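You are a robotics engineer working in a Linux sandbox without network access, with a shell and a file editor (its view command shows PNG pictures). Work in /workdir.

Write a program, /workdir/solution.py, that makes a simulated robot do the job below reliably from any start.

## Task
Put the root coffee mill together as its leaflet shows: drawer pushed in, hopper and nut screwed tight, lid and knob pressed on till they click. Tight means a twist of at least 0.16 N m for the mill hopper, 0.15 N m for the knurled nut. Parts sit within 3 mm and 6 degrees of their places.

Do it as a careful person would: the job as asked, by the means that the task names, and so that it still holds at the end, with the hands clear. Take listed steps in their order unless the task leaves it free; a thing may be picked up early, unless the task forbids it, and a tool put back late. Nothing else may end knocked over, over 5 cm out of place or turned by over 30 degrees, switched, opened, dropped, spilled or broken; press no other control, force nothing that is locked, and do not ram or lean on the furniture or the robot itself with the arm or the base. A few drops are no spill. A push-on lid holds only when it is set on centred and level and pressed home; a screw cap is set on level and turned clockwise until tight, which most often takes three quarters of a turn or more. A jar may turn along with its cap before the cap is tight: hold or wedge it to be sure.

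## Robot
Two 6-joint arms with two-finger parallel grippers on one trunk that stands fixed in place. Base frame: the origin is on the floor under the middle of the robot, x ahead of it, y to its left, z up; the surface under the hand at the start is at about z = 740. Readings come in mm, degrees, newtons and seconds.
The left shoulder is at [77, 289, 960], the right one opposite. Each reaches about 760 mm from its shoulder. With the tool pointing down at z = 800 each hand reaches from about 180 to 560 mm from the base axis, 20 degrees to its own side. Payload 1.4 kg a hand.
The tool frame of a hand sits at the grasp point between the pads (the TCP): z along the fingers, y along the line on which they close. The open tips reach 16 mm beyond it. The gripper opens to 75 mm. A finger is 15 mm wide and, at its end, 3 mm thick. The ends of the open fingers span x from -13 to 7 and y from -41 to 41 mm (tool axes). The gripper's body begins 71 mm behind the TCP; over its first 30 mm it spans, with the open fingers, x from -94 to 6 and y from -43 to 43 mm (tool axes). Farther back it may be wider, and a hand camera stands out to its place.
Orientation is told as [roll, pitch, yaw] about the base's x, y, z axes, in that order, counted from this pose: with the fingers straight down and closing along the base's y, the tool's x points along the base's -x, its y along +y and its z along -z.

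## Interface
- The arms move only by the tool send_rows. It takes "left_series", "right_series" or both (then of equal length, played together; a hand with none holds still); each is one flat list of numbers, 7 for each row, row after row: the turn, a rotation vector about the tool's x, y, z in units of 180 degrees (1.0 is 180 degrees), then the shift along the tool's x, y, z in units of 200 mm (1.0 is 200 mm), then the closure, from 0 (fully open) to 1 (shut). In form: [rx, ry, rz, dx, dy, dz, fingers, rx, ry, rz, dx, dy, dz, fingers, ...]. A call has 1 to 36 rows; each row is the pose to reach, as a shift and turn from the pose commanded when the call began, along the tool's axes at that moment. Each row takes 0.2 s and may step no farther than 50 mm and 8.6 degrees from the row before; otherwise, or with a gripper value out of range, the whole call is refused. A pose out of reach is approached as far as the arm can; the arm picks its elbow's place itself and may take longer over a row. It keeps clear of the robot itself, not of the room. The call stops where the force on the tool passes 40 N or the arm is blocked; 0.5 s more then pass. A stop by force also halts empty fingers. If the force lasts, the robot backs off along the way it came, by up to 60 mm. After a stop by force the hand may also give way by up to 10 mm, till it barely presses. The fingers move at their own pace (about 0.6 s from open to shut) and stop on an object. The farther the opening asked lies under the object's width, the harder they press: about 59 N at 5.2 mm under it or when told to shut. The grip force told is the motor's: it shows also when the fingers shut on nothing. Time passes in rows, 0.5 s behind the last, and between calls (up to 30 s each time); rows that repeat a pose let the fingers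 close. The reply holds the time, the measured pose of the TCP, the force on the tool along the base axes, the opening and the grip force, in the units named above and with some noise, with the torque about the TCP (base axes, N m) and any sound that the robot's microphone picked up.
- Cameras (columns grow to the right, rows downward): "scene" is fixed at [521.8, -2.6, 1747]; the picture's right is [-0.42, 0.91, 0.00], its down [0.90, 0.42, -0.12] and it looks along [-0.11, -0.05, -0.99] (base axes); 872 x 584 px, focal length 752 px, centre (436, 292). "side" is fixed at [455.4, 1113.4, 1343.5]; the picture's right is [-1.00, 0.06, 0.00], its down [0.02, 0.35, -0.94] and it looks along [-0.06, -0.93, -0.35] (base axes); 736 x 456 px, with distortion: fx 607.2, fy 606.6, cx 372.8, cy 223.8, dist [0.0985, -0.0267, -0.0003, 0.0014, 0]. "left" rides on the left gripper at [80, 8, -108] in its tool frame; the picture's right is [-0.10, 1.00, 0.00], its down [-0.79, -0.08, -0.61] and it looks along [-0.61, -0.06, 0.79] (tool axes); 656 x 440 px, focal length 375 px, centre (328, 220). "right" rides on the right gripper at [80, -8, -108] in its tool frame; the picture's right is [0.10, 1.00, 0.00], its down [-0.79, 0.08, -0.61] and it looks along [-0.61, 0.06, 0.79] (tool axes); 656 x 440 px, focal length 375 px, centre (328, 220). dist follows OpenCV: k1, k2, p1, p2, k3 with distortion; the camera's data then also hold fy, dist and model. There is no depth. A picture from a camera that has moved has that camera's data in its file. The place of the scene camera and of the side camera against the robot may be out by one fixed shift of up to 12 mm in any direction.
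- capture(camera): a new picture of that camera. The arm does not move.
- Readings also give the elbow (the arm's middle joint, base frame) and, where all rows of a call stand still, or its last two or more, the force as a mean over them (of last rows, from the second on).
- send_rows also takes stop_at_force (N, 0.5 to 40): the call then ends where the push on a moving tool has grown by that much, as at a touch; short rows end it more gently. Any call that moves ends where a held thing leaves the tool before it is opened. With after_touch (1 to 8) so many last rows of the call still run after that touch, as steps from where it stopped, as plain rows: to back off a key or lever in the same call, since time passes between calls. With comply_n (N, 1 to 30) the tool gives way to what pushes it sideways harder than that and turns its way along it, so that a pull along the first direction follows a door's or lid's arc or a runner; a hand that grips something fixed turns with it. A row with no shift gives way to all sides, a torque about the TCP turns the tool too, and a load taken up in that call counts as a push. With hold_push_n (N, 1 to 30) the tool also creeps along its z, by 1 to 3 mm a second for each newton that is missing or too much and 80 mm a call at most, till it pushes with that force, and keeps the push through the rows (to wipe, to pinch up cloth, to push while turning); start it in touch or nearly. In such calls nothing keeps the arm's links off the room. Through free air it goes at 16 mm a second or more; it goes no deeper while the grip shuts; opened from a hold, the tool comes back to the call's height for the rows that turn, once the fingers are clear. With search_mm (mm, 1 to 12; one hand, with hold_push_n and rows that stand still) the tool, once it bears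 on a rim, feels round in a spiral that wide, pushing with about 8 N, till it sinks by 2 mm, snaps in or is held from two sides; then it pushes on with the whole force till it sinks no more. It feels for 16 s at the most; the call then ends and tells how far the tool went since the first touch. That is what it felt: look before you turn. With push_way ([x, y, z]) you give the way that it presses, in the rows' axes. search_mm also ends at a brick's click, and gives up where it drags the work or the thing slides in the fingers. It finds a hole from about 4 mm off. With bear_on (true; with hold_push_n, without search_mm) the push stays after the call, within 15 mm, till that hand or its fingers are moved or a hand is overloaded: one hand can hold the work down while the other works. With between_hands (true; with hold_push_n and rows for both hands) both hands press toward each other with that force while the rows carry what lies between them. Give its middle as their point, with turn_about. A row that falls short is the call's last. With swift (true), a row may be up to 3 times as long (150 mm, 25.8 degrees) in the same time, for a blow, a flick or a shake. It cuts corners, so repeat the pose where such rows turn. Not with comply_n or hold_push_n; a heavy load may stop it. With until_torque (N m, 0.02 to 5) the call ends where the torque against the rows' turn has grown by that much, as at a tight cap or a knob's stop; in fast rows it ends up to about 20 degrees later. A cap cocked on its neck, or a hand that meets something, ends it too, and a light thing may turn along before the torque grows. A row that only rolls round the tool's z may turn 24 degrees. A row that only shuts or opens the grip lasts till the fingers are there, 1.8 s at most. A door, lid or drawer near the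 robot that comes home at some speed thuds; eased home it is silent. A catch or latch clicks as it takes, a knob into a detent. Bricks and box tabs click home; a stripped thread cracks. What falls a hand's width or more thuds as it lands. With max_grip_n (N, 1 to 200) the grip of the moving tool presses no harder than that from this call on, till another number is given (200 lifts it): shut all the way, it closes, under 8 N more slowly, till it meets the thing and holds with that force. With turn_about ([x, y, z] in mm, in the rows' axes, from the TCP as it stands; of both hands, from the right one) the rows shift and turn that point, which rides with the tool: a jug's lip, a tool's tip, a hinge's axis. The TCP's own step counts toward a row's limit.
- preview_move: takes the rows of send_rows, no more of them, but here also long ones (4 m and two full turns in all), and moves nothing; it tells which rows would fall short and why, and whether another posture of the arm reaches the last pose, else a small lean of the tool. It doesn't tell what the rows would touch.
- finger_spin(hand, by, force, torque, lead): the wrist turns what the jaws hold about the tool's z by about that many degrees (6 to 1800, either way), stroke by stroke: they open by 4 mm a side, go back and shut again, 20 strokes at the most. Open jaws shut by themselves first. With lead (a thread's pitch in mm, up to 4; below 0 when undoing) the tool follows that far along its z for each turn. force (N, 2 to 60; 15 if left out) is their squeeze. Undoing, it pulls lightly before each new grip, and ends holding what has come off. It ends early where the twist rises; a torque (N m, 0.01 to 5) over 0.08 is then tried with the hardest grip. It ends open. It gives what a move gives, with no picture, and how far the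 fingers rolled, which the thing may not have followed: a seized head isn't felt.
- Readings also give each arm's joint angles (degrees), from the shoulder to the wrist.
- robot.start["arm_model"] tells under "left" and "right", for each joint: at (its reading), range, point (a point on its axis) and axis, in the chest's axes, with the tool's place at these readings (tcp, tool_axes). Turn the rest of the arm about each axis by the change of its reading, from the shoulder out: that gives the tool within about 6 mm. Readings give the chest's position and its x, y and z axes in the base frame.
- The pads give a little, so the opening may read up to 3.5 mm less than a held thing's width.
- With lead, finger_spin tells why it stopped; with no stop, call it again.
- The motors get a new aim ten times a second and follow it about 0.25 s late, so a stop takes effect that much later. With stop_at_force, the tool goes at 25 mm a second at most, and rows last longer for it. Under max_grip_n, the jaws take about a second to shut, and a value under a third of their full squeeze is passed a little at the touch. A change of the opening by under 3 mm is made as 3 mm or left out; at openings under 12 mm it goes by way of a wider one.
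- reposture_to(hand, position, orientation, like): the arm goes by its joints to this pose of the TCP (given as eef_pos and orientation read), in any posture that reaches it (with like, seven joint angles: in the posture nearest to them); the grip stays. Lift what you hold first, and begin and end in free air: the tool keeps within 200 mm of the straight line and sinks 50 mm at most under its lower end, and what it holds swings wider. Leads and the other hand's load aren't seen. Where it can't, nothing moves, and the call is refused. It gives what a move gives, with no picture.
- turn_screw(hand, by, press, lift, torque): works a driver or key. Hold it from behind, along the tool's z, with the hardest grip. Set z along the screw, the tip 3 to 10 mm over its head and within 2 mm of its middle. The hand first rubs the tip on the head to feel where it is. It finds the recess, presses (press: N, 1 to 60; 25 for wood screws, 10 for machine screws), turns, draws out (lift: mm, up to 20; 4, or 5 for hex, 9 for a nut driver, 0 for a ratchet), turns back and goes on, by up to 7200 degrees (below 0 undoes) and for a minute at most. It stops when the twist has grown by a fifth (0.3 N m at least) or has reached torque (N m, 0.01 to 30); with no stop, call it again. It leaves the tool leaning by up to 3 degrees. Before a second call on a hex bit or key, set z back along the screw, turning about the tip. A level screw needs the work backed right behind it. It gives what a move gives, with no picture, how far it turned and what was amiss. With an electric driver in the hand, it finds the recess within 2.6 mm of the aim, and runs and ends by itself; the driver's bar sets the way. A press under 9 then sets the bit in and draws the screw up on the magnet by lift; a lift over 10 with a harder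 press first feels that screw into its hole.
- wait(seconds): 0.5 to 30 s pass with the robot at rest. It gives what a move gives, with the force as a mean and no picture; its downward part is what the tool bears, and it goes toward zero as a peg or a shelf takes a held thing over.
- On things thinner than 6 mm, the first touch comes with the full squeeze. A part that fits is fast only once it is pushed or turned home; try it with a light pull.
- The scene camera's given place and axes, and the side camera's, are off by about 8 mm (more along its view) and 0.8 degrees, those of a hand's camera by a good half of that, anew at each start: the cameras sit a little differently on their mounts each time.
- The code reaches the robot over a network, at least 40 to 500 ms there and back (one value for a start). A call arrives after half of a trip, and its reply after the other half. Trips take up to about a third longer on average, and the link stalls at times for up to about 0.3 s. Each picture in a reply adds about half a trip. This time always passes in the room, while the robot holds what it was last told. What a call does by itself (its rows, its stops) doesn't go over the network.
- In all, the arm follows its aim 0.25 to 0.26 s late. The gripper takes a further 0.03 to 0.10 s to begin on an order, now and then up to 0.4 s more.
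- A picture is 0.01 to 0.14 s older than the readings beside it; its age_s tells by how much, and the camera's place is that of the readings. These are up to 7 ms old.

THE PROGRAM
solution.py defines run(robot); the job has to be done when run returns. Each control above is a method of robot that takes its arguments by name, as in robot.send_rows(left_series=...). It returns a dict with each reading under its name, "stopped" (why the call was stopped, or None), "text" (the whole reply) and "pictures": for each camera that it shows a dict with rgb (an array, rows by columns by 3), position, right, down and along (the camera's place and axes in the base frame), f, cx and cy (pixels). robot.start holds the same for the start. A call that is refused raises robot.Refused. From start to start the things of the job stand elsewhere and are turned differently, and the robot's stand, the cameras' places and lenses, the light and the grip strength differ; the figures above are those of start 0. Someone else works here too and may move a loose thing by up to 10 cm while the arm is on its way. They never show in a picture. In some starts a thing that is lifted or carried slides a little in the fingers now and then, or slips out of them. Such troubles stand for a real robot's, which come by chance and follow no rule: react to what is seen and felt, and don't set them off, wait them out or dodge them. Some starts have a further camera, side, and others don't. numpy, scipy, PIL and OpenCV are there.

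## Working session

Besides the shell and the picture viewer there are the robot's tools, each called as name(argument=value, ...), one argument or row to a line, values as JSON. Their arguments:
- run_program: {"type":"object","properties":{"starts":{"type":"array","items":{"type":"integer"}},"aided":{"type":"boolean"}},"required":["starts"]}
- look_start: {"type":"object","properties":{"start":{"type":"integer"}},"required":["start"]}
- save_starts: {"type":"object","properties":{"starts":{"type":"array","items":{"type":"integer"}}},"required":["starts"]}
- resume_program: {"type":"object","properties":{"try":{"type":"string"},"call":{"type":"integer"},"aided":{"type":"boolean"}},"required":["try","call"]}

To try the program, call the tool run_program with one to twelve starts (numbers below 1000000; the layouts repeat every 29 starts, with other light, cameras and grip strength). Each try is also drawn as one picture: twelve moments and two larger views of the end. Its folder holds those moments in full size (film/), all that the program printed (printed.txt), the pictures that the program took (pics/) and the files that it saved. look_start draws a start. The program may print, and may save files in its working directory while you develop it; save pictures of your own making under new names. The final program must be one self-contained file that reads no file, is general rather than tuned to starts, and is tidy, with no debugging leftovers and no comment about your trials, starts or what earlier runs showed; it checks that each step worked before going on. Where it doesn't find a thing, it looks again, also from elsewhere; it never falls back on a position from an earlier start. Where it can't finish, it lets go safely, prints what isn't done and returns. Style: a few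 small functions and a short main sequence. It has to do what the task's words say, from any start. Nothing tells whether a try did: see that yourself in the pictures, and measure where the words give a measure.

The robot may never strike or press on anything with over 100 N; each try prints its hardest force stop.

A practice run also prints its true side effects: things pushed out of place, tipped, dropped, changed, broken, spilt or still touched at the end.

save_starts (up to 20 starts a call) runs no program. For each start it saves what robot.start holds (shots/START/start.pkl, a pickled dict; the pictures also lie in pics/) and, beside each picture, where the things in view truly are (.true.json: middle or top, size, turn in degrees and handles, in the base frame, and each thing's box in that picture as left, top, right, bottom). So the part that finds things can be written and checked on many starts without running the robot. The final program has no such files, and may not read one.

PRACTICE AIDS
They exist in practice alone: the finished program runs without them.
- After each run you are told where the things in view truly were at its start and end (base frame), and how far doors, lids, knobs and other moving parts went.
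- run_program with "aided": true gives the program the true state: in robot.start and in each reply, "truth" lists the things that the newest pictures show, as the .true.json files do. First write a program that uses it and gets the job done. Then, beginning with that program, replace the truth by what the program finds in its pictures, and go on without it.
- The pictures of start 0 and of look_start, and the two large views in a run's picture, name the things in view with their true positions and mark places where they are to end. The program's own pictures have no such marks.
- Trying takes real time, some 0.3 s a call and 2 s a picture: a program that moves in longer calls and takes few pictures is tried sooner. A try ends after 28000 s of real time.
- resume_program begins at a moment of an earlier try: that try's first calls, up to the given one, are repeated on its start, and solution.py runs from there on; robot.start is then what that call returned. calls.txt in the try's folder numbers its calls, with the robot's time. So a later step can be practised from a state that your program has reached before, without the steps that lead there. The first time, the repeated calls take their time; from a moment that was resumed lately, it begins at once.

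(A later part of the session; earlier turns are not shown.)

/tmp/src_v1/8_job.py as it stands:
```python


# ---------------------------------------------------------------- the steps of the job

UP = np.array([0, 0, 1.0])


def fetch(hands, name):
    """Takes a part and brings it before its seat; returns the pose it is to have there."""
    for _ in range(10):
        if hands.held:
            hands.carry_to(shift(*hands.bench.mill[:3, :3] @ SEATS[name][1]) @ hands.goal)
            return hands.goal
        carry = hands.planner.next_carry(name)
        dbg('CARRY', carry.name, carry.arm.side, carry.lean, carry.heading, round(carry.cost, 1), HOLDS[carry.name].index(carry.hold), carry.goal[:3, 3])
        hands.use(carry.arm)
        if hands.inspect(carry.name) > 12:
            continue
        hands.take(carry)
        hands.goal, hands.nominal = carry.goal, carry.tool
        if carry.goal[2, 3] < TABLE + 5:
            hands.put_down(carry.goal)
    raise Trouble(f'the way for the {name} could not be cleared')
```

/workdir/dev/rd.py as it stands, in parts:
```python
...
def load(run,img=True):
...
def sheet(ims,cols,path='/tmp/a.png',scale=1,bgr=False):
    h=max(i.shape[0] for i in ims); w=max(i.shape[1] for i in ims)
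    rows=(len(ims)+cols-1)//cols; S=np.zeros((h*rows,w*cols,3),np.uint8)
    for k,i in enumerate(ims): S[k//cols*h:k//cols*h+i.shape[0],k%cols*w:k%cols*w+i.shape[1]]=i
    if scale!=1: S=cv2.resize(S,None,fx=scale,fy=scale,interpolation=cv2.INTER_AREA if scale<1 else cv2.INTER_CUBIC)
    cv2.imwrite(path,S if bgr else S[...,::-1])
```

```bash
cd /workdir; cat src/8_job.py; cat dev/log.py
```

```text
# ---------------------------------------------------------------- the steps of the job

# Heights over the table at which a part can catch on its way down, and last the one at which it rests.
LEDGES = {'spindle': (80, 64.2), 'burr': (88, 82), 'hopper': (86.5,), 'lid': (167.7, 163, 154.9, 148.8, 126.5),
          'spacer': (167.7, 159.6, 153.5, 142.7), 'crank': (167.7, 159.6, 152.8), 'nut': (167,), 'knob': (178.5, 164.5)}
# Where to try next when it has caught: along and across the line of sight, and turned.
SEEKING = [(0, 0, 0), (0, 0, 0), (1, 0, 5), (-1, 0, -5), (0, 1, 0), (0, -1, 0), (2, 0, 10), (-2, 0, -10),
           (1, 1, 5), (-1, -1, -5), (1, -1, 0), (-1, 1, 0)]
SPINDLE_TOP = [Round('steel', (80, 89.3), (6, 6), 't')] + SHAPES['spindle'][3:]
SNUG, TIGHT = 0.2, 0.42    # N m; the second is a reading, of which up to 0.2 is the wrist's own friction
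SQUEEZE = {'hopper': 20, 'nut': 40}


def at_height(pose, height):
    return shift(z=TABLE + height - pose[2, 3]) @ pose


def fetch(hands, name):
    """Takes a part and brings it before its seat, having set aside what is in the way."""
    for _ in range(12):
        hands.clear_doubts(name)
        carry = hands.planner.next_carry(name)
        hands.use(carry.arm)
        if hands.inspect(carry.name) and hands.take(carry):
            if carry.fits:
                return hands.carry_to(shift_by(hands.planner.seats(name)[1]) @ carry.goal)
            hands.put_down(carry.goal)
    raise Trouble(f'the way for the {name} could not be cleared')


def sink(hands, aim, ledges):
    """Lowers the held part past ledge after ledge, leaning on it where it catches. Gives its height in the end."""
    for ledge in ledges:
        passed = ledge + 4 if ledge == ledges[-1] else ledge - 2.5
        height = (hands.arm.pose @ hands.in_hand)[2, 3] - TABLE
        if height > passed or ledge == ledges[-1]:
            hands.arm.move(at_height(aim, ledge - 5), hands.in_hand, speed=2.5, free=False)
            height = hands.locate()[2, 3]
        if height > passed:
            hands.arm.lean(-6 * UP, hands.in_hand)
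            height = hands.locate()[2, 3]
        if height > passed:
            break
    return height


def lower(hands, name):
    """Lets the held part down onto its seat; where it catches, lifts it and tries a little aside."""
    arm, ledges, beyond = hands.arm, np.array(LEDGES[name]), 0.0

    def goal():
        return upright(*hands.bench.home(name)[:3, 3], yaw_of(hands.carry.goal))

    height = hands.locate()[2, 3]
    for level in (OVER_SPINDLE - 3, ledges[0] + 12):
        if height > level + 2 and level > ledges[0] + 10:
            hands.line_up(at_height(goal(), level), (2.5, 5, 2))
    for along, across, turn in SEEKING:
        ledges = ledges[min((ledges > height + 2.5).sum(), len(ledges) - 1):]
        outside = ledges[0] == LEDGES[name][0]
        sight = goal()[:3, 3] - (arm.pose @ arm.mount)[:3, 3]
        step, turn = (1.7, 0) if outside else (0.9, turn * (name == 'crank'))
        aside = apply(spin('z', bearing(sight)), [(step * along - beyond, step * across, 0)])[0]
        aim = shift_by(aside) @ goal() @ spin('z', turn)
        hands.line_up(at_height(aim, ledges[0] + 7), (0.9, 4, 1.2))
        height = sink(hands, aim, ledges)
        if height < min(ledges[-1] + 4, ledges[-2:].mean() if len(ledges) > 1 else np.inf):
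            return
        if abs(height - LEDGES[name][0]) < 2.5:
            beyond = np.clip(0.7 * (height - ledges[0]) * norm(sight[:2]) / max(-sight[2], 50), -1.5, 1.5)
        arm.move(at_height(aim, ARRIVAL[name] if name == 'knob' else height + 7), hands.in_hand, speed=4)
        if name == 'knob':
            hands.see_fitted('crank', swing=15)
            height = ARRIVAL[name]
    raise Trouble(f'the {name} does not go on')


def leave(hands, name):
    """Lets a part go on the mill and lifts the hand off it."""
    if hands.held:
        pose = hands.bench.fitted[name] = hands.release()
        if name != 'drawer':
            pose[:2, 3] = hands.bench.home(name)[:2, 3]
    hands.arm.lift(35)


def check(hands, name):
    """Looks whether a part is home, from up to three places."""
    bench, home, seen = hands.bench, hands.bench.home(name), False
    target = home[:3, 3] + corners_of(SHAPES[name])[:, 2].max() * UP + (name == 'drawer') * 33 * home[:3, 0]
    for side in (None, 0, 40):
        if hands.see_fitted(name, None if side is None else hands.look_at(target, 160, [name], side)):
            seen, pose = True, bench.fitted[name]
            miss = norm(pose[:3, 3] - home[:3, 3]) - 1.5 * (name in hands.clicked)
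            if miss < (2 if side is None else 2.5) and tilt_of(pose) < (12 if name == 'crank' else 5):
                if name != 'crank':
                    bench.fitted[name] = upright(*home[:3, 3], yaw_of(home if name == 'drawer' else pose))
                return
    if not seen:
        bench.loose[name] = resting(SHAPES[name], home[:3, 3], bench.fitted.pop(name))
        bench.doubtful.add(name)
    raise Trouble(f'the {name} is not home')


def reach(hands, name, tool, hold):
    """Brings the open hand around a part on the mill; tool is the TCP pose from its base, in the room's axes."""
    arm, fitted = hands.arm, hands.bench.fitted
    arm.set_gap(hold.opening)
    hands.travel(shift_by(fitted[name][:3, 3] + 25 * UP) @ tool)
    hands.see_fitted(name)
    arm.move(shift_by(fitted[name][:3, 3]) @ tool)
    hands.see_fitted(name)
    arm.settle(shift_by(fitted[name][:3, 3]) @ tool, (2, 2.5, 2))


def bring(hands, name):
    """Has a part in hand on its seat: fetches it, or takes hold again where an earlier go left it."""
    bench = hands.bench
    if name in bench.fitted:
        carry = hands.planner.regrip(name)
        hands.use(carry.arm)
        reach(hands, name, spin('z', yaw_of(carry.goal)) @ carry.tool, carry.hold)
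        hands.hold(carry, upright(*bench.fitted[name][:3, 3], yaw_of(carry.goal)))
        del bench.fitted[name]
    else:
        fetch(hands, name)
    lower(hands, name)


def set_on(hands, name):
    bring(hands, name)
    leave(hands, name)
    check(hands, name)


def read_square(hands, name):
    """Finds how the spindle's square is turned, from three sides."""
    pose, scores = hands.bench.fitted[name], 0
    hands.use(hands.planner.nearest_arm(pose[:3, 3]))
    options = pose @ yaws(90, 5)
    for side in (-45, 0, 45):
        view = hands.look_at(pose[:3, 3] + 93 * UP, 130, [name], side)
        fits = [fit(view, SPINDLE_TOP, option, spread(0.7, 0.7, 0.7, 0.05, 0.05, 1)) for option in options]
        scores += np.array([(found.support - 0.2) * found.count for found in fits])
    hands.bench.fitted[name] = options[np.argmax(2 * scores + np.roll(scores, 1) + np.roll(scores, -1))]


def set_crank(hands, name):
    if name not in hands.bench.fitted:
        read_square(hands, 'spindle')
    set_on(hands, name)


def press(hands, name):
    """Presses the held part down and eases off, harder each time; gives up where it yields without a click."""
    arm, clicks = hands.arm, hands.arm.clicks
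    arm.relax()
    rest, place, newton, eased = arm.command, arm.pose @ hands.in_hand, arm.preload(-UP, hands.in_hand), 0
    for force in (4, 8, 14, 20, 25, 30, 35, 40, 45):
        forces, eased = np.interp(range(1, 29), (0, 17, 19, 28), (eased, force, force, min(force, 8))), min(force, 8)
        if arm.play(rest + np.outer(forces, newton)):
            return
        if arm.clicks > clicks or norm(difference(arm.pose @ hands.in_hand, place)[:3]) > 11:
            break
    arm.play(np.linspace(arm.command, rest, 5)[1:])


def press_on(hands, name):
    """Sets a part on and presses it till it clicks."""
    if name not in hands.clicked or name not in hands.bench.fitted:
        clicks = sum(arm.clicks for arm in hands.arms)
        bring(hands, name)
        if sum(arm.clicks for arm in hands.arms) == clicks:
            press(hands, name)
        if sum(arm.clicks for arm in hands.arms) == clicks:
            raise Trouble(f'the {name} does not click')
        hands.clicked.add(name)
        leave(hands, name)
    if name == 'knob':
        crank_direction(hands)
        hands.bench.fitted[name] = hands.bench.home(name)
    check(hands, name)


def enter(hands, goal):
    """Brings the drawer's back end into the mill; where it strikes the front, aims a little to the other side."""
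    mill, aside = hands.bench.mill, np.zeros(3)
    goal = inv(mill) @ goal
    for _ in range(10):
        hands.line_up(mill @ shift_by(aside + (52, 0, 0)) @ goal, (1.2, 1.5, 0.8))
        hands.arm.move(mill @ shift_by(aside + (36, 0, 0)) @ goal, hands.in_hand, speed=3, free=False)
        miss = (hands.locate() - goal)[:3, 3]
        if miss[0] < 41:
            return
        aside -= np.clip(miss / 2, -1.2, 1.2) * (0, 1, 1)
    raise Trouble('the drawer does not go in')


def slide_in(hands, name):
    """Slides the drawer in as far as the grip allows, then pushes it home with the fingertips."""
    bench, home, out = hands.bench, hands.bench.home(name), hands.bench.mill[:3, 0]
    if name not in bench.fitted:
        fetch(hands, name)
        enter(hands, hands.carry.goal)
        hands.arm.move(shift(z=-1.5) @ hands.carry.goal, hands.in_hand, speed=5, free=False)
        hands.locate()
        leave(hands, name)
    arm, tool = hands.planner.drawer_push()
    hands.use(arm)
    arm.set_gap(30)
    hands.travel(shift_by(((bench.fitted[name] - home)[:3, 3] @ out + 14) * out) @ tool)
    hands.see_mill(arm.look(), unsure=[name])
    arm.move(shift_by(-2 * out) @ tool, speed=4, free=False)
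    rest = arm.command
    arm.play(np.linspace(rest, rest + arm.preload(-7 * out, FINGERTIP), 7)[1:])
    arm.play(np.linspace(arm.command, rest, 5)[1:])
    arm.move(shift_by(25 * out) @ tool)
    bench.fitted[name] = home
    hands.travel(hands.planner.viewpoint(arm, apply(bench.mill, [(52, 0, 35)])[0], 170, [name]))
    check(hands, name)


def turning(hands, angle, step):
    """Commands that turn the hand about the spindle, bearing lightly down."""
    arm = hands.arm
    turns = hands.bench.about_axis(np.linspace(0, angle, int(abs(angle) / step) + 2)[1:])
    path = arm.joints_for(turns @ arm.pose)
    return path + sag(path) + arm.preload(-4 * UP)


def twist(hands, angle):
    """Turns what the fingers hold; tells whether its resistance ended the stroke."""
    aims = turning(hands, angle, 5)
    return bool(hands.arm.play([*aims, aims[-1] - hands.arm.preload(-4 * UP)], until_torque=SNUG))


def pull_tight(hands, angle):
    """Turns on in small steps; tells whether the twist got high enough."""
    arm = hands.arm
    for aim in turning(hands, angle, 3):
        if arm.play([aim]) or arm.twist > TIGHT:
            break
    tight = arm.twist > TIGHT
    arm.relax()
    return tight


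def tighten(hands, name, stroke):
    """Screws a cap down stroke by stroke, and pulls it tight once it resists."""
    arm, hold, bench, home, snug = stroke.arm, HOLDS[name][0], hands.bench, hands.bench.home(name), False
    hands.use(arm)
    reach(hands, name, spin('z', yaw_of(home)) @ stroke.tool, hold)
    for _ in range(int(3600 / stroke.angle)):
        hands.grip(name, hold, SQUEEZE[name])
        tight = snug and pull_tight(hands, -min(stroke.angle, 60))
        snug = not snug and twist(hands, -stroke.angle)
        arm.set_gap(hold.opening)
        above = bench.fitted[name][2, 3] - home[2, 3]
        if tight and above < 1.8:
            return leave(hands, name)
        grip = shift(z=above) @ home @ stroke.tool
        arm.move(grip, speed=30)
        if not hands.see_fitted(name):
            raise Trouble(f'the {name} is not seen')
        arm.settle(grip, (2.5, 3, 3))
    raise Trouble(f'the {name} does not screw down')


def start_thread(hands, name):
    """Sets a cap on and gives it its first part of a turn."""
    if name not in hands.bench.fitted:
        bring(hands, name)
        twist(hands, -FIRST_STROKE)
        leave(hands, name)


def screw_hopper(hands, name):
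    start_thread(hands, name)
    tighten(hands, name, hands.planner.stroke(name))
    check(hands, name)


def crank_direction(hands):
    """Looks from above how far the crank is turned from the leaflet's direction."""
    bench = hands.bench
    for side in (0, 40, -40):
        if hands.see_fitted('crank', hands.look_at(bench.mill[:3, 3] + 157 * UP, 200, ['crank', 'knob'], side)):
            if 'knob' in bench.fitted:
                bench.fitted['knob'] = bench.home('knob')
            return wrap(yaw_of(bench.fitted['crank']) - yaw_of(bench.mill @ HOMES['crank']))
    raise Trouble('the crank is not seen')


def screw_nut(hands, name):
    """The spindle turns along with the nut, so the other hand stops the crank meanwhile."""
    start_thread(hands, name)
    crank_direction(hands)
    stroke, stop = hands.planner.crank_stop()
    guard = next(arm for arm in hands.arms if arm is not stroke.arm)
    hands.use(guard)
    guard.set_gap(0)
    hands.travel(shift(z=30) @ stop)
    hands.see_mill(guard.look(), unsure=[name])
    guard.move(stop)
    hands.see_mill(guard.look(), unsure=[name])
    guard.settle(stop, (3, 3, 3))
    hands.bench.guard = guard
    tighten(hands, name, stroke)
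    check(hands, name)
    hands.withdraw()


def turn_crank(hands, direction, within):
    """Turns the crank by the tight nut to a direction, counted from the leaflet's."""
    stroke, hold = hands.planner.stroke('nut'), HOLDS['nut'][0]
    hands.use(stroke.arm)
    for _ in range(10):
        angle = np.clip(wrap(direction - crank_direction(hands)), -stroke.angle, stroke.angle)
        if abs(angle) < within:
            return
        reach(hands, 'nut', spin('z', yaw_of(hands.bench.mill) - (stroke.angle + angle) / 2) @ stroke.tool, hold)
        hands.grip('nut', hold, SQUEEZE['nut'])
        twist(hands, angle)
        hands.arm.set_gap(hold.opening)
        leave(hands, 'nut')
    raise Trouble('the crank does not turn to its place')


def press_knob(hands, name):
    if name not in hands.bench.fitted:
        hands.clear_doubts(name)
        turn_crank(hands, hands.planner.handy_crank_direction(), 15)
    press_on(hands, name)


def aim_crank(hands, name):
    turn_crank(hands, 0, 2.5)


STEPS = [(slide_in, 'drawer'), (set_on, 'spindle'), (set_on, 'burr'), (screw_hopper, 'hopper'), (press_on, 'lid'),
         (set_on, 'spacer'), (set_crank, 'crank'), (screw_nut, 'nut'), (press_knob, 'knob'), (aim_crank, 'crank')]


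def attempt(hands, step, name):
    """Does a step; after a trouble it recovers and tries again. Tells whether the step is done."""
    for count in range(8):
        try:
            if count:
                hands.recover()
            step(hands, name)
            return True
        except (Trouble, hands.robot.Refused) as trouble:
            print(f'Trouble with the {name}: {trouble}')
    return False


def let_go(hands, _):
    if hands.held:
        hands.recover()
    hands.withdraw()


def run(robot):
    try:
        hands = Hands(robot)
    except Trouble as trouble:
        print('Nothing is done:', trouble)
        return
    left = list(STEPS)
    while left and attempt(hands, *left[0]):
        del left[0]
    attempt(hands, let_go, 'hands')
    print('Not done: ' + ', '.join(dict.fromkeys(name for _, name in left)) if left else 'The mill is put together.')


import pickle as _pk, time as _time, os as _os, sys as _sys
np.set_printoptions(precision=1, suppress=True, linewidth=170)
_DBG = open('dbg.txt', 'w'); _ROBOT = []; _H = []
def dbg(*a):
    print(f'[{_ROBOT[0].n}]', *a, file=_DBG, flush=True)
class _Log:
    def __init__(s, robot):
        s._r = robot; s.start = robot.start; s.Refused = robot.Refused; s.n = 0; s.t = 0; s.wall = {}; s.t0 = _time.time()
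        s._f = open('log.pkl', 'wb'); s._put('start', {}, robot.start); _ROBOT.append(s)
    def _put(s, name, kw, out):
        o = dict(out); s.last = out
        o['pictures'] = {c: {k: (v if k != 'rgb' else cv2.imencode('.jpg', np.ascontiguousarray(v[..., ::-1]), [cv2.IMWRITE_JPEG_QUALITY, 96, cv2.IMWRITE_JPEG_SAMPLING_FACTOR, cv2.IMWRITE_JPEG_SAMPLING_FACTOR_444])[1].tobytes()) for k, v in p.items()} for c, p in out.get('pictures', {}).items()}
        _pk.dump((name, kw, o), s._f); s._f.flush()
    def __getattr__(s, name):
        fn = getattr(s._r, name)
        def call(**kw):
            t0 = _time.time(); out = fn(**kw); s.wall[name] = s.wall.get(name, 0) + _time.time() - t0; s.n += 1; s._put(name, kw, out); s.t = out.get('t', s.t)
            extra = {k: str(v)[:110] for k, v in out.items() if k not in ('text', 't', 'pictures', 'truth') and not k.startswith(('left', 'right', 'chest', 'stopped in')) and v is not None}
            extra.pop('stops so far', 0)
            if name != 'capture' and 'out of reach' in out['text']: extra['reach'] = out['text'][out['text'].index('out of reach'):][40:170]
            if name != 'capture' and extra: dbg('EVENT', extra)
            return out
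        return call
_QUIET = []; _fit = fit; _FITS = open('fits.pkl', 'wb')
def fit(view, shape, guess, doubt, others=()):
    f = _fit(view, shape, guess, doubt, others)
    if _QUIET: _QUIET.append((view, shape, guess, doubt, others, f)); return f
    return _note(view, shape, guess, doubt, others, f)
def _note(view, shape, guess, doubt, others, f):
    name = next((n for n, s in SHAPES.items() if s is shape), 'fingers' if isinstance(shape, np.ndarray) else 'mill' if shape[0] is BODY[0] else 'other')
    px = [view.pixels(apply(p, e[:, :3])) if len(e) else np.zeros((0, 2)) for p in (guess, f.pose) for e in [edges_in_view(view, shape, p, others)]]
    _pk.dump(dict(n=_ROBOT[0].n, name=name, px=px, support=f.support, count=f.count, view=view.pose, guess=guess, pose=f.pose, doubt=doubt, certainty=f.certainty, others=[([(type(s).__name__, vars(s)) for s in sh if not isinstance(s, Placed)], p) for sh, p in others], placed=[(next(n for n in SHAPES if SHAPES[n] is s.shape), s.pose) for s in shape if isinstance(s, Placed)]), _FITS); _FITS.flush()
    if not _QUIET: dbg(f'  fit {name} s={f.support:.2f} n={f.count} d={difference(f.pose, guess)}')
    return f
_held = Hands.see_held
def _sh(self, view):
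    _QUIET.append(0); before = self.gripped
    try: return _held(self, view)
    finally:
        Q = _QUIET[1:]; _QUIET.clear()
        slid = max(Q[1:] or Q, key=lambda q: q[-1].support)
        _note(*(Q[0] if self.gripped is before else slid))
        if self.gripped is not before or slid[-1].support > Q[0][-1].support + 0.03: dbg('  SLID' if self.gripped is not before else '  (wide)', f'{Q[0][-1].support:.2f} {slid[-1].support:.2f}', difference(slid[-1].pose, Q[0][2]))
Hands.see_held = _sh
def _short(p): return 'None' if p is None else f'{p[:3,3]} {to_vector(inv(spin("z",yaw_of(p)))@p)[3:5]} yaw {yaw_of(p):.1f}'
def _wrap(owner, name, before=None, after=None):
    fn = owner[name] if isinstance(owner, dict) else getattr(owner, name)
    def traced(*a, **k):
        if before: before(*a, **k)
        r = fn(*a, **k)
        if after: after(r, *a, **k)
        return r
    traced.__name__ = name
    owner.__setitem__(name, traced) if isinstance(owner, dict) else setattr(owner, name, traced)
def _say(n): return lambda *a, **k: dbg(f't={_ROBOT[0].t:.0f}', n, *[x for x in a if isinstance(x, (str, int, float))])
for _n in ('take', 'put_down', 'survey', 'recover'): _wrap(Hands, _n, _say(_n))
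for _n in ('lower', 'leave', 'check', 'reach'): _wrap(globals(), _n, _say(_n))
_lag = lambda a: a.command - a.rest
_wrap(Hands, 'locate', after=lambda p, h: dbg('   AT', _short(p), 'gap', h.arm.gap, 'lag', _lag(h.arm)))
_wrap(Hands, 'see_fitted', after=lambda p, h, name, *a, **k: dbg('   SEEN', name, _short(inv(h.bench.mill) @ h.bench.fitted[name] if p else None)))
_wrap(Hands, 'examine', after=lambda r, h, name, g: dbg('   EXAM', name, r, centre(name, g), '->', centre(name, h.bench.loose[name]), 'tilt', round(tilt_of(h.bench.loose[name]))))
_wrap(Hands, 'inspect', after=lambda r, h, name: r or dbg('   INSPECT', name, r))
_wrap(Hands, 'survey', after=lambda r, h: dbg('   DOUBTFUL', h.bench.doubtful))
_wrap(Arm, 'lean', lambda *a: dbg('   LEAN'))
_wrap(globals(), 'read_square', after=lambda r, h, n: dbg('   SQUARE', wrap(yaw_of(inv(h.bench.mill) @ h.bench.fitted[n]), 90)))
_wrap(globals(), 'turn_crank', lambda h, d, w: dbg('turn_crank', d))
_wrap(Planner, 'next_carry', after=lambda c, *a: dbg('CARRY', c.name, c.arm.side, 'pitch', *(round(np.degrees(np.arctan2(-(p @ c.tool)[2, 0], -(p @ c.tool)[2, 2]))) for p in (a[0].bench.loose[c.name], c.goal)), 'cost', round(c.cost, 1), 'tip', round(c.hold.tip), 'SEAT' if c.fits else ('aside', c.goal[:2, 3], round(tilt_of(c.goal)))))
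_wrap(globals(), 'tighten', lambda h, n, s: dbg(f't={_ROBOT[0].t:.0f} tighten', s.arm.side, round(tilt_of(s.tool @ DOWN)), s.angle, round(s.cost, 1)))
def _tw(r, h, *a):
    a, g = h.arm, h.bench.guard
    if g: g.read(a.reply)
    dbg('   TWIST', r, 'T', 100 * np.array(a.reply[a.side + '_ft_torque']), 'F', a.reply[a.side + '_contact_force'], 'lag', _lag(a), 'gap', a.gap, *(('guard', _lag(g)) if g else ()))
_wrap(globals(), 'twist', after=_tw)
_follow = Arm.follow
def _f(self, path, *a, **k):
    q0 = self.q; _follow(self, path, *a, **k)
    dbg('  follow', self.side[0], int(abs(path[-1] - q0).max()), 'miss', spin('z', -self.q[0])[:3, :3] @ difference(self.pose, self.pose_at(path[-1]))[:3], '' if k.get('free', a[1] if len(a) > 1 else True) else 'contact')
Arm.follow = _f
def _pl(r, arm, *a, **k):
    if _sys._getframe(2).f_code.co_name == 'press': dbg('   PRESS', _short(inv(_H[0].bench.mill) @ arm.pose @ _H[0].in_hand), 'F', arm.reply[arm.side + '_contact_force'])
    if _sys._getframe(2).f_code.co_name == 'pull_tight': dbg('   PULL', arm.twist, 'yaw', round(yaw_of(arm.pose), 1))
_wrap(Arm, 'play', after=_pl)
Trouble.__init__ = lambda s, *a: dbg('TROUBLE', *a)
_wrap(globals(), 'attempt', lambda h, step, name: (_H.append(h), save(h, f'{([s[0].__name__ + s[1] for s in STEPS] + [step.__name__ + name]).index(step.__name__ + name)}'), dbg(f't={_ROBOT[0].t:.0f} STEP', step.__name__, name)))
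_run = run
def run(robot):
    try: return _run(_Log(robot))
    finally: dbg(f't={_ROBOT[0].t:.0f} END cpu', round(_time.process_time()), 'wall', round(_time.time() - _ROBOT[0].t0))
def save(h, tag):
    b = dict(vars(h.bench)); ov = b.pop('overview'); b['guard'] = None; c = h.carry
    d = dict(arms=[{k: v for k, v in vars(a).items() if k not in ('robot', 'reply')} for a in h.arms], bench=b, ov=(ov.rgb.astype(np.uint8), ov.focal, ov.centre, ov.pose),
             hands={k: v for k, v in vars(h).items() if k not in ('robot', 'arms', 'arm', 'bench', 'planner', 'carry')}, arm=h.arms.index(h.arm), n=_ROBOT[0].n,
             carry=c and dict(vars(c), arm=h.arms.index(c.arm), hold=vars(c.hold)))
    _pk.dump(d, open(f'ck_{tag}.pkl', 'wb'))
def load(robot, folder, tag):
    d = _pk.load(open(f'/workdir/runs/{folder}/ck_{tag}.pkl', 'rb')); h = Hands.__new__(Hands); vars(h).update(d['hands']); h.robot = robot; h.arms = []
    for s in d['arms']:
        a = Arm.__new__(Arm); vars(a).update(s); a.robot = robot; a.reply = robot.start; h.arms.append(a)
    h.bench = Bench.__new__(Bench); vars(h.bench).update(d['bench']); rgb, f, c, pose = d['ov']
    h.bench.overview = View(dict(rgb=rgb, f=f, cx=c[0] + .5, cy=c[1] + .5), pose); h.planner = Planner(h.bench, h.arms); h.arm = h.arms[d['arm']]
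    c = d['carry']; h.carry = c and Carry(**dict(c, arm=h.arms[c['arm']], hold=Hold(**c['hold']))); _H.append(h)
    return h
```

```bash
cd /workdir; ls runs | tail -8; cat dev/show.sh; cat dev/ov.py; dev/show.sh 034_start7 'STEP press_knob' 120
```

```text
030_start4
031_start2
031_start7
032_start2
032_start7
033_start7
034_start2
034_start7
#!/bin/bash
# show.sh RUN 'from regex' [lines] ['drop regex']
sed -n "/$2/,\$p" /workdir/runs/$1/dbg.txt | grep -v "${4:- fit \| follow }" | sed 's/ gap [0-9.]* lag.*//; s/  */ /g; s/\[ /[/g; s/; the commanded pose.*//' | cut -c1-130 | head -${3:-60}
"""ov.py RUN n1 n2 .. | all | name : overlays of the fits; -z zoom crops"""
import sys,pickle,glob,cv2,numpy as np; sys.path.insert(0,'/workdir/dev'); import rd
def fits(p):
    f=open(p+'/fits.pkl','rb'); F=[]
    while True:
        try: F.append(pickle.load(f))
        except EOFError: return F
if __name__=='__main__':
    a=sys.argv[1:]; opt={x[1]:x[2:] for x in a if x[0]=='-'}; a=[x for x in a if x[0]!='-']
    p=sorted(glob.glob(f'/workdir/runs/{a[0]}*'))[0]; L=rd.load(p,False); F=fits(p); ims=[]
    ns=[]
    for x in a[1:]:
        if x.isdigit(): ns.append(int(x))
        elif ':' in x: lo,hi=map(int,x.split(':')); ns+=[n for n in range(lo,min(hi+1,len(L))) if L[n][2]['pictures']]
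        else: ns+=sorted({f['n'] for f in F if x in('all',f['name'])})
    z=float(opt.get('z') or 1)
    for n in ns:
        im=cv2.imdecode(np.frombuffer(list(L[n][2]['pictures'].values())[0]['rgb'],np.uint8),1); h,w=im.shape[:2]
        cx,cy=map(int,opt['c'].split(',')) if 'c' in opt else (w/2,h/2)
        W,H=(int(opt['w']),int(opt['w'])) if 'w' in opt else (656,440)
        M=np.array([[z,0,W/2-z*cx],[0,z,H/2-z*cy]]); im=cv2.warpAffine(im,M,(W,H),flags=cv2.INTER_CUBIC); k=0
        for f in F:
            if f['n']==n and f['count'] and 'n' not in opt:
                for px,col in list(zip(f['px'],((255,128,0),(0,255,0) if f['name']=='mill' else (255,0,255))))[0 if 'g' in opt else 1:]:
                    for u in px*z+M[:,2]:
                        if 0<=u[0]<W-1 and 0<=u[1]<H-1: im[int(round(u[1])),int(round(u[0]))]=col
                k+=1; cv2.putText(im,f"{f['name']} {f['support']:.2f}",(3,14+14*k),0,0.45,(0,255,255),1)
        cv2.putText(im,str(n),(3,14),0,0.5,(255,255,255),1); ims.append(im)
    rd.sheet(ims,int(opt.get('k') or min(len(ims),3)),scale=float(opt.get('s') or 1),bgr=True)
[863] t=2265 STEP press_knob knob
[863] turn_crank 0
[866] SEEN crank [0.2 0. 152.9] [0.3 0.6] yaw -59.9
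[866] t=2276 reach nut
[869] SEEN nut [0.1 -0.2 160.8] [-0. -0.1] yaw 165.9
[871] SEEN nut [0.3 -0.2 161. ] [0.3 -0.2] yaw 165.9
[873] TWIST False T [6. -4. -4.] F [-11.4, -0.4, -3.9] lag [-0.2 0.7 -0.6 0.8 0.9 -0.3] gap 23.8
[874] t=2304 leave nut
[877] SEEN crank [0.2 -0. 153.1] [0.6 0. ] yaw 44.6
[877] t=2314 reach nut
[880] SEEN nut [0.2 -0. 160.7] [0.7 -0.2] yaw 165.9
[882] SEEN nut [0.2 0. 160.9] [0.7 -0.2] yaw 165.9
[884] TWIST False T [4. -8. -5.] F [-9.0, -0.8, -2.2] lag [-0.3 0.3 -0.7 0.9 1.1 -0.8] gap 23.6
[885] t=2336 leave nut
[888] SEEN crank [0.2 0. 153.2] [0.1 0.7] yaw 89.2
[888] CARRY knob right pitch 30 30 cost 1.6 tip 11 SEAT
[890] INSPECT knob False
[890] CARRY knob right pitch 23 23 cost 1.5 tip 11 SEAT
[892] t=2359 take
[900] SLID 0.32 0.40 [-0.8 -0.9 0.3 -6.4 6.4 0. ]
[901] t=2383 lower knob
[902] (wide) 0.37 0.41 [-0.6 0. -0. -0.2 2. 0. ]
[902] AT [5.4 64.6 195.1] [0. 0.6] yaw -164.7
[903] (wide) 0.35 0.41 [-0.1 0.2 -0.3 -0.2 1.7 0. ]
[903] AT [5.4 64.6 195.2] [0. 0.6] yaw -164.7
[905] SLID 0.32 0.39 [-3.4 -1. 2.3 -0.4 1.1 -0. ]
[905] AT [3.2 70.6 190.8] [-1. 0.9] yaw -165.1
[907] (wide) 0.36 0.39 [2.3 0.6 -1.4 0.5 -1.2 0. ]
[907] AT [0.9 65.9 190.6] [-0.1 -0. ] yaw -165.1
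[908] (wide) 0.35 0.38 [2.2 0.6 -1.4 0.4 -1.1 0. ]
[908] AT [0.8 65.9 190.6] [-0.1 0. ] yaw -165.1
[910] SLID 0.35 0.41 [-5.2 -1.7 3.4 -0.6 0.6 0. ]
[910] AT [3.7 70.9 188.3] [-0.9 0.4] yaw -164.9
[912] AT [-0.5 65.7 185. ] [-0. -0.2] yaw -164.9
[914] (wide) 0.37 0.42 [-0.4 -0.3 0.5 0.2 -1.7 0. ]
[914] AT [0.7 66.6 185.9] [-0.1 -0. ] yaw -164.9
[916] (wide) 0.42 0.46 [2.4 1.2 -2.6 -1. 5.7 0.1]
[916] AT [1.4 65.8 185.5] [-0.1 0.1] yaw -164.9
[918] (wide) 0.37 0.42 [1. 0.3 -0.6 -0.1 -0.5 -0. ]
[918] AT [-2. 64.5 183.8] [0.7 -1.4] yaw -165.2
[918] LEAN
[920] AT [-2. 64.6 183.9] [0.5 -1.4] yaw -165.3
[922] SEEN crank [0.2 0.2 152.8] [-0.7 0.4] yaw 90.6
[923] SLID 0.30 0.42 [4. 1.9 -9.5 3.7 -11.1 -0. ]
[923] AT [-0.6 62.9 182.7] [8.6 -7.6] yaw -165.6
[925] SLID 0.11 0.45 [11.8 3. -1.3 4.9 -19.7 0.1]
[925] AT [-6.1 54.6 180.5] [14. -14.4] yaw -166.7
[925] TROUBLE a pose is out of reach of the right arm
[925] t=2445 recover
[926] t=2450 put_down
[927] TROUBLE a pose is out of reach of the right arm
[927] t=2456 recover
[928] t=2461 put_down
[929] TROUBLE a pose is out of reach of the right arm
[929] t=2465 recover
[930] t=2469 put_down
[931] TROUBLE a pose is out of reach of the right arm
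[931] t=2472 recover
[932] t=2476 put_down
[933] TROUBLE a pose is out of reach of the right arm
[933] t=2480 recover
[934] t=2484 put_down
[935] TROUBLE a pose is out of reach of the right arm
[935] t=2487 recover
[936] t=2492 put_down
[937] TROUBLE a pose is out of reach of the right arm
[937] t=2495 recover
[938] t=2499 put_down
[939] TROUBLE a pose is out of reach of the right arm
[939] t=2503 STEP let_go hands
[939] t=2503 recover
[940] t=2507 put_down
[941] TROUBLE a pose is out of reach of the right arm
[941] t=2511 recover
[942] t=2515 put_down
[943] TROUBLE a pose is out of reach of the right arm
[943] t=2519 recover
[944] t=2523 put_down
[945] TROUBLE a pose is out of reach of the right arm
[945] t=2526 recover
[946] t=2530 put_down
[947] TROUBLE a pose is out of reach of the right arm
[947] t=2534 recover
[948] t=2538 put_down
[949] TROUBLE a pose is out of reach of the right arm
[949] t=2542 recover
[950] t=2546 put_down
[951] TROUBLE a pose is out of reach of the right arm
[951] t=2550 recover
[952] t=2554 put_down
[953] TROUBLE a pose is out of reach of the right arm
[953] t=2557 recover
[954] t=2562 put_down
[955] TROUBLE a pose is out of reach of the right arm
[955] t=2565 END cpu 273 wall 3015
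```

```bash
cd /workdir; export OMP_NUM_THREADS=1; python3 dev/ov.py 034_start7 892 897 900 902 912 918 -k3 -z3 -w420 -c300,270; ls runs/034_start7 runs/034_start7/film; tail -20 runs/034_start7/printed.txt
```

```text
runs/034_start7:
calls.txt
ck_0.pkl
ck_1.pkl
ck_10.pkl
ck_2.pkl
ck_3.pkl
ck_4.pkl
ck_5.pkl
ck_6.pkl
ck_7.pkl
ck_8.pkl
dbg.txt
film
film.png
fits.pkl
log.pkl
pics
printed.txt
solution.py

runs/034_start7/film:
00_0s.png
01_60s.png
02_124s.png
03_273s.png
04_432s.png
05_668s.png
06_921s.png
07_1110s.png
08_1236s.png
09_1709s.png
10_2111s.png
11_2565s.png
Trouble with the spacer: the right arm did not arrive: out of reach
Trouble with the spacer: the right hand is held up
Trouble with the spacer: the right arm did not arrive: out of reach
Trouble with the knob: a pose is out of reach of the right arm
Trouble with the knob: a pose is out of reach of the right arm
Trouble with the knob: a pose is out of reach of the right arm
Trouble with the knob: a pose is out of reach of the right arm
Trouble with the knob: a pose is out of reach of the right arm
Trouble with the knob: a pose is out of reach of the right arm
Trouble with the knob: a pose is out of reach of the right arm
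Trouble with the knob: a pose is out of reach of the right arm
Trouble with the hands: a pose is out of reach of the right arm
Trouble with the hands: a pose is out of reach of the right arm
Trouble with the hands: a pose is out of reach of the right arm
Trouble with the hands: a pose is out of reach of the right arm
Trouble with the hands: a pose is out of reach of the right arm
Trouble with the hands: a pose is out of reach of the right arm
Trouble with the hands: a pose is out of reach of the right arm
Trouble with the hands: a pose is out of reach of the right arm
Not done: knob, crank
```

View /tmp/a.png

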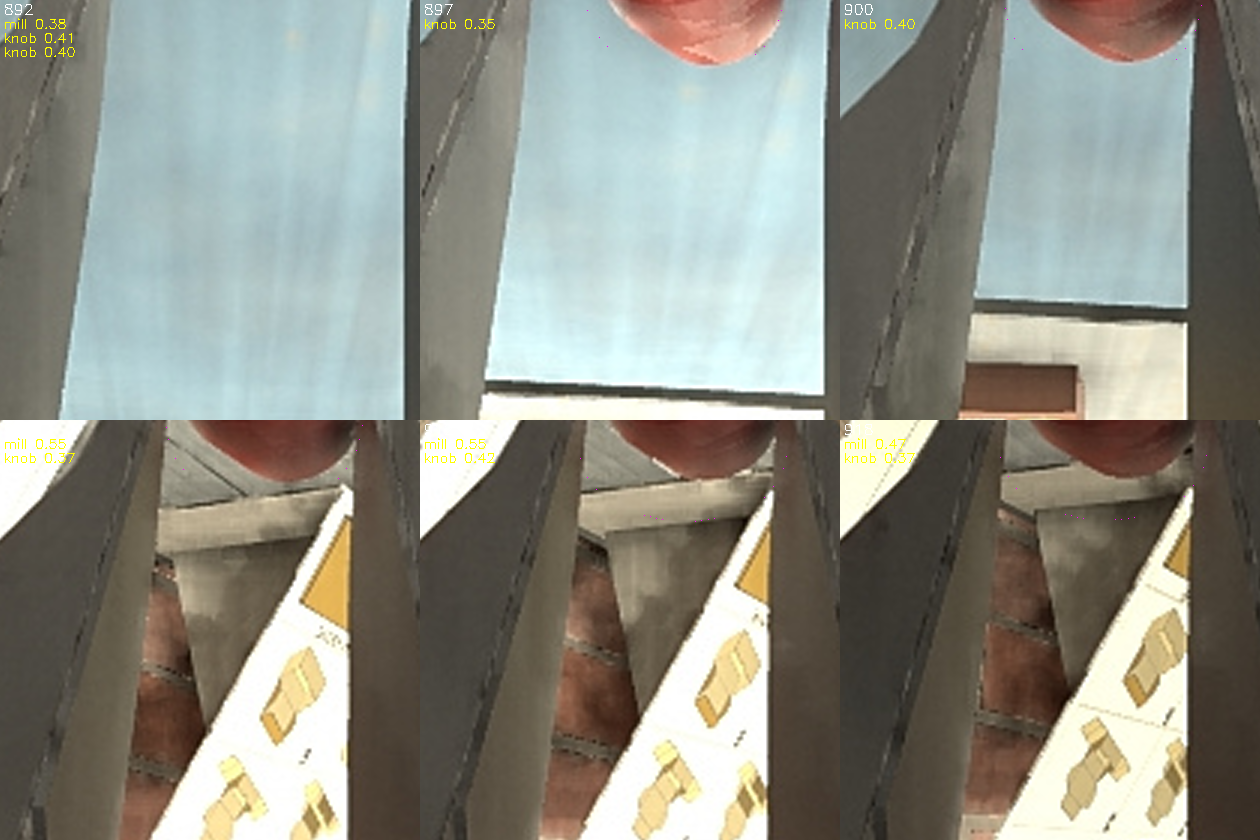

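```bash
cd /workdir; export OMP_NUM_THREADS=1; python3 dev/ov.py 034_start7 892 895 897 900 912 918 -k3 -z3.5 -w420 -c325,185; dev/show.sh 034_start7 '^.888. CARRY' 24 'follow'
```

```text
[888] CARRY knob right pitch 30 30 cost 1.6 tip 11 SEAT
[890] fit mill s=0.42 n=27 d=[-1.4 2.5 -1.8 -0. 0.2 0.3]
[890] fit knob s=0.40 n=51 d=[-1. -2.5 0. 0. -0. -0. ]
[890] fit knob s=0.49 n=51 d=[-0.7 -0.6 1.8 0.2 0.2 -0.1]
[890] INSPECT knob False
[890] CARRY knob right pitch 23 23 cost 1.5 tip 11 SEAT
[892] fit mill s=0.38 n=209 d=[0.4 0.4 -0.7 0.2 -0.1 -0.3]
[892] fit knob s=0.41 n=54 d=[-0. -0.6 -0. -0. 0. -0. ]
[892] fit knob s=0.40 n=54 d=[-0.1 -0.3 0.2 0. 0. 0. ]
[892] t=2359 take
[895] fit mill s=0.55 n=28 d=[-0.2 -0.9 -0.5 -0.1 0.1 -0.1]
[895] fit knob s=0.38 n=57 d=[1.1 3. 0.3 0.1 0. -0.1]
[897] fit mill s=0.00 n=0 d=[0. 0. 0. 0. 0. 0.]
[897] fit knob s=0.35 n=58 d=[-0.6 -0.3 -0.4 -0.1 -0. 0. ]
[900] fit knob s=0.40 n=48 d=[1.8 1.7 2.8 0.7 -0.7 0. ]
[900] SLID 0.32 0.40 [-0.8 -0.9 0.3 -6.4 6.4 0. ]
[901] t=2383 lower knob
[902] fit mill s=0.55 n=939 d=[3.1 -5.4 -1.4 -0.4 -0.3 -0.1]
[902] fit knob s=0.37 n=48 d=[-0.3 0.1 0. 0. 0.2 0. ]
[902] (wide) 0.37 0.41 [-0.6 0. -0. -0.2 2. 0. ]
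[902] AT [5.4 64.6 195.1] [0. 0.6] yaw -164.7
[903] fit mill s=0.55 n=934 d=[0. 0.1 -0. 0. -0. 0. ]
[903] fit knob s=0.35 n=48 d=[-0.3 0.1 0. -0. 0.2 0. ]
[903] (wide) 0.35 0.41 [-0.1 0.2 -0.3 -0.2 1.7 0. ]
```

View /tmp/a.png

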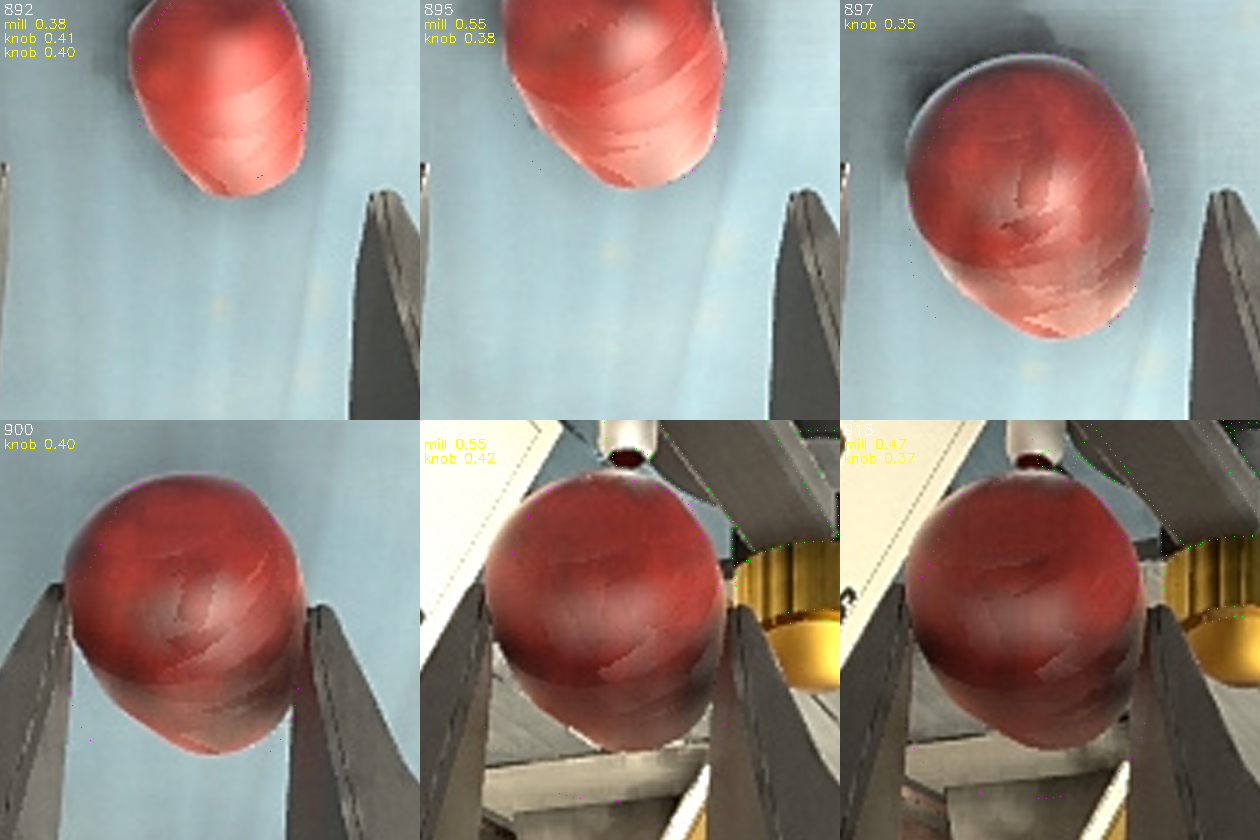

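```bash
cd /workdir; export OMP_NUM_THREADS=1; cat dev/rd.py; python3 - <<'E'
import sys; sys.path.insert(0,'dev'); import rd, pickle, numpy as np
L=rd.load('runs/034_start7',False)
print([n for n,l in enumerate(L) if 'scene' in l[2]['pictures']])
for t in range(9):
    d=pickle.load(open(f'runs/034_start7/ck_{t}.pkl','rb')); print(t,d['n'],{k:np.round(v[:2,3]).tolist() for k,v in d['bench']['loose'].items()}, d['bench']['mill'][:2,3].round())
E
grep -n "EVENT\|TROUBLE" runs/034_start7/dbg.txt | grep -v "torque\|twist" | cut -c1-170 | head -30
```

```text
import pickle,cv2,numpy as np,glob
np.set_printoptions(precision=2,suppress=True,linewidth=170)
def load(run,img=True):
    p=glob.glob(f'/workdir/runs/{run:03d}_*')[0] if isinstance(run,int) else run
    f=open(p+'/log.pkl','rb'); L=[]
    while True:
        try: n,kw,o=pickle.load(f)
        except EOFError: break
        for c,pc in o.get('pictures',{}).items():
            if img: pc['rgb']=np.ascontiguousarray(cv2.imdecode(np.frombuffer(pc['rgb'],np.uint8),1)[...,::-1])
        L.append((n,kw,o))
    return L
def sheet(ims,cols,path='/tmp/a.png',scale=1,bgr=False):
    h=max(i.shape[0] for i in ims); w=max(i.shape[1] for i in ims)
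    rows=(len(ims)+cols-1)//cols; S=np.zeros((h*rows,w*cols,3),np.uint8)
    for k,i in enumerate(ims): S[k//cols*h:k//cols*h+i.shape[0],k%cols*w:k%cols*w+i.shape[1]]=i
    if scale!=1: S=cv2.resize(S,None,fx=scale,fy=scale,interpolation=cv2.INTER_AREA if scale<1 else cv2.INTER_CUBIC)
    cv2.imwrite(path,S if bgr else S[...,::-1])
[0, 5, 444, 463, 482]
0 17 {'knob': [444.0, 81.0], 'burr': [551.0, 18.0], 'hopper': [665.0, 29.0], 'nut': [286.0, -22.0], 'drawer': [431.0, -155.0], 'lid': [367.0, -294.0], 'crank': [497.0, 159.0], 'spindle': [480.0, -261.0], 'spacer': [681.0, -106.0]} [ 572. -103.]
1 56 {'knob': [444.0, 81.0], 'burr': [551.0, 18.0], 'hopper': [665.0, 29.0], 'nut': [286.0, -22.0], 'lid': [367.0, -294.0], 'crank': [497.0, 159.0], 'spindle': [480.0, -261.0], 'spacer': [681.0, -106.0]} [ 572. -103.]
2 86 {'knob': [444.0, 81.0], 'burr': [551.0, 18.0], 'hopper': [665.0, 29.0], 'nut': [286.0, -22.0], 'lid': [367.0, -294.0], 'crank': [497.0, 159.0], 'spacer': [681.0, -106.0]} [ 572. -103.]
3 115 {'knob': [444.0, 81.0], 'hopper': [665.0, 29.0], 'nut': [286.0, -22.0], 'lid': [367.0, -294.0], 'crank': [497.0, 159.0], 'spacer': [681.0, -106.0]} [ 572. -103.]
4 379 {'knob': [444.0, 81.0], 'nut': [286.0, -22.0], 'lid': [367.0, -294.0], 'crank': [497.0, 159.0], 'spacer': [681.0, -106.0]} [ 572. -103.]
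5 426 {'knob': [444.0, 81.0], 'nut': [286.0, -22.0], 'crank': [497.0, 159.0], 'spacer': [681.0, -106.0]} [ 572. -103.]
6 546 {'knob': [444.0, 81.0], 'nut': [286.0, -22.0], 'crank': [498.0, 158.0]} [ 572. -103.]
7 606 {'knob': [444.0, 81.0], 'nut': [286.0, -22.0]} [ 572. -103.]
8 863 {'knob': [444.0, 81.0]} [ 572. -103.]
545:[421] EVENT {'stopped': 'stopped in row 20 (right hand): the arm was blocked; the commanded pose is now the measured one', 'heard': 'snap'}
568:[435] TROUBLE the right hand is held up
572:[438] EVENT {'reach': "rm can: row 8 (row 8: the arm can't take that pose from this posture; short by 11.0 mm and 0.0 degrees)\nright joints allow a turn "}
573:[438] TROUBLE the right arm did not arrive: out of reach
593:[454] TROUBLE the right hand is held up
597:[457] EVENT {'reach': "rm can: row 11 (row 11: the arm can't take that pose from this posture; short by 11.0 mm and 0.0 degrees)\nright joints allow a tur"}
598:[457] TROUBLE the right arm did not arrive: out of reach
618:[473] TROUBLE the right hand is held up
622:[476] EVENT {'reach': "rm can: row 9 (row 9: the arm can't take that pose from this posture; short by 11.0 mm and 0.0 degrees)\nright joints allow a turn "}
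623:[476] TROUBLE the right arm did not arrive: out of reach
1282:[925] TROUBLE a pose is out of reach of the right arm
1287:[927] TROUBLE a pose is out of reach of the right arm
1292:[929] TROUBLE a pose is out of reach of the right arm
1297:[931] TROUBLE a pose is out of reach of the right arm
1302:[933] TROUBLE a pose is out of reach of the right arm
1307:[935] TROUBLE a pose is out of reach of the right arm
1312:[937] TROUBLE a pose is out of reach of the right arm
1317:[939] TROUBLE a pose is out of reach of the right arm
1323:[941] TROUBLE a pose is out of reach of the right arm
1328:[943] TROUBLE a pose is out of reach of the right arm
1333:[945] TROUBLE a pose is out of reach of the right arm
1338:[947] TROUBLE a pose is out of reach of the right arm
1343:[949] TROUBLE a pose is out of reach of the right arm
1348:[951] TROUBLE a pose is out of reach of the right arm
1353:[953] TROUBLE a pose is out of reach of the right arm
1358:[955] TROUBLE a pose is out of reach of the right arm
```

```bash
cd /workdir; export OMP_NUM_THREADS=1; python3 - <<'E'
import sys; sys.path.insert(0,'dev'); import rd, pickle, numpy as np, cv2
L=rd.load('runs/034_start7',False)
ims=[]
for n in (5,444,482):
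    im=cv2.imdecode(np.frombuffer(L[n][2]['pictures']['scene']['rgb'],np.uint8),1); ims.append(im)
for f in ('09_1709s','10_2111s','11_2565s'):
    ims.append(cv2.imread(f'runs/034_start7/film/{f}.png')); print(ims[-1].shape)
rd.sheet(ims,3,scale=0.6,bgr=True)
E
python3 - <<'E'
import pickle
d=pickle.load(open('/workdir/runs/034_start7/ck_10.pkl','rb')); import sys; sys.path.insert(0,'/workdir/dev')
print(d['hands']['origin'].round(1))
E
```

```text
(400, 640, 3)
(400, 640, 3)
(400, 640, 3)
[[  1.   -0.    0.  428.4]
 [  0.    1.    0.   47.4]
 [  0.    0.    1.  740. ]
 [  0.    0.    0.    1. ]]
```

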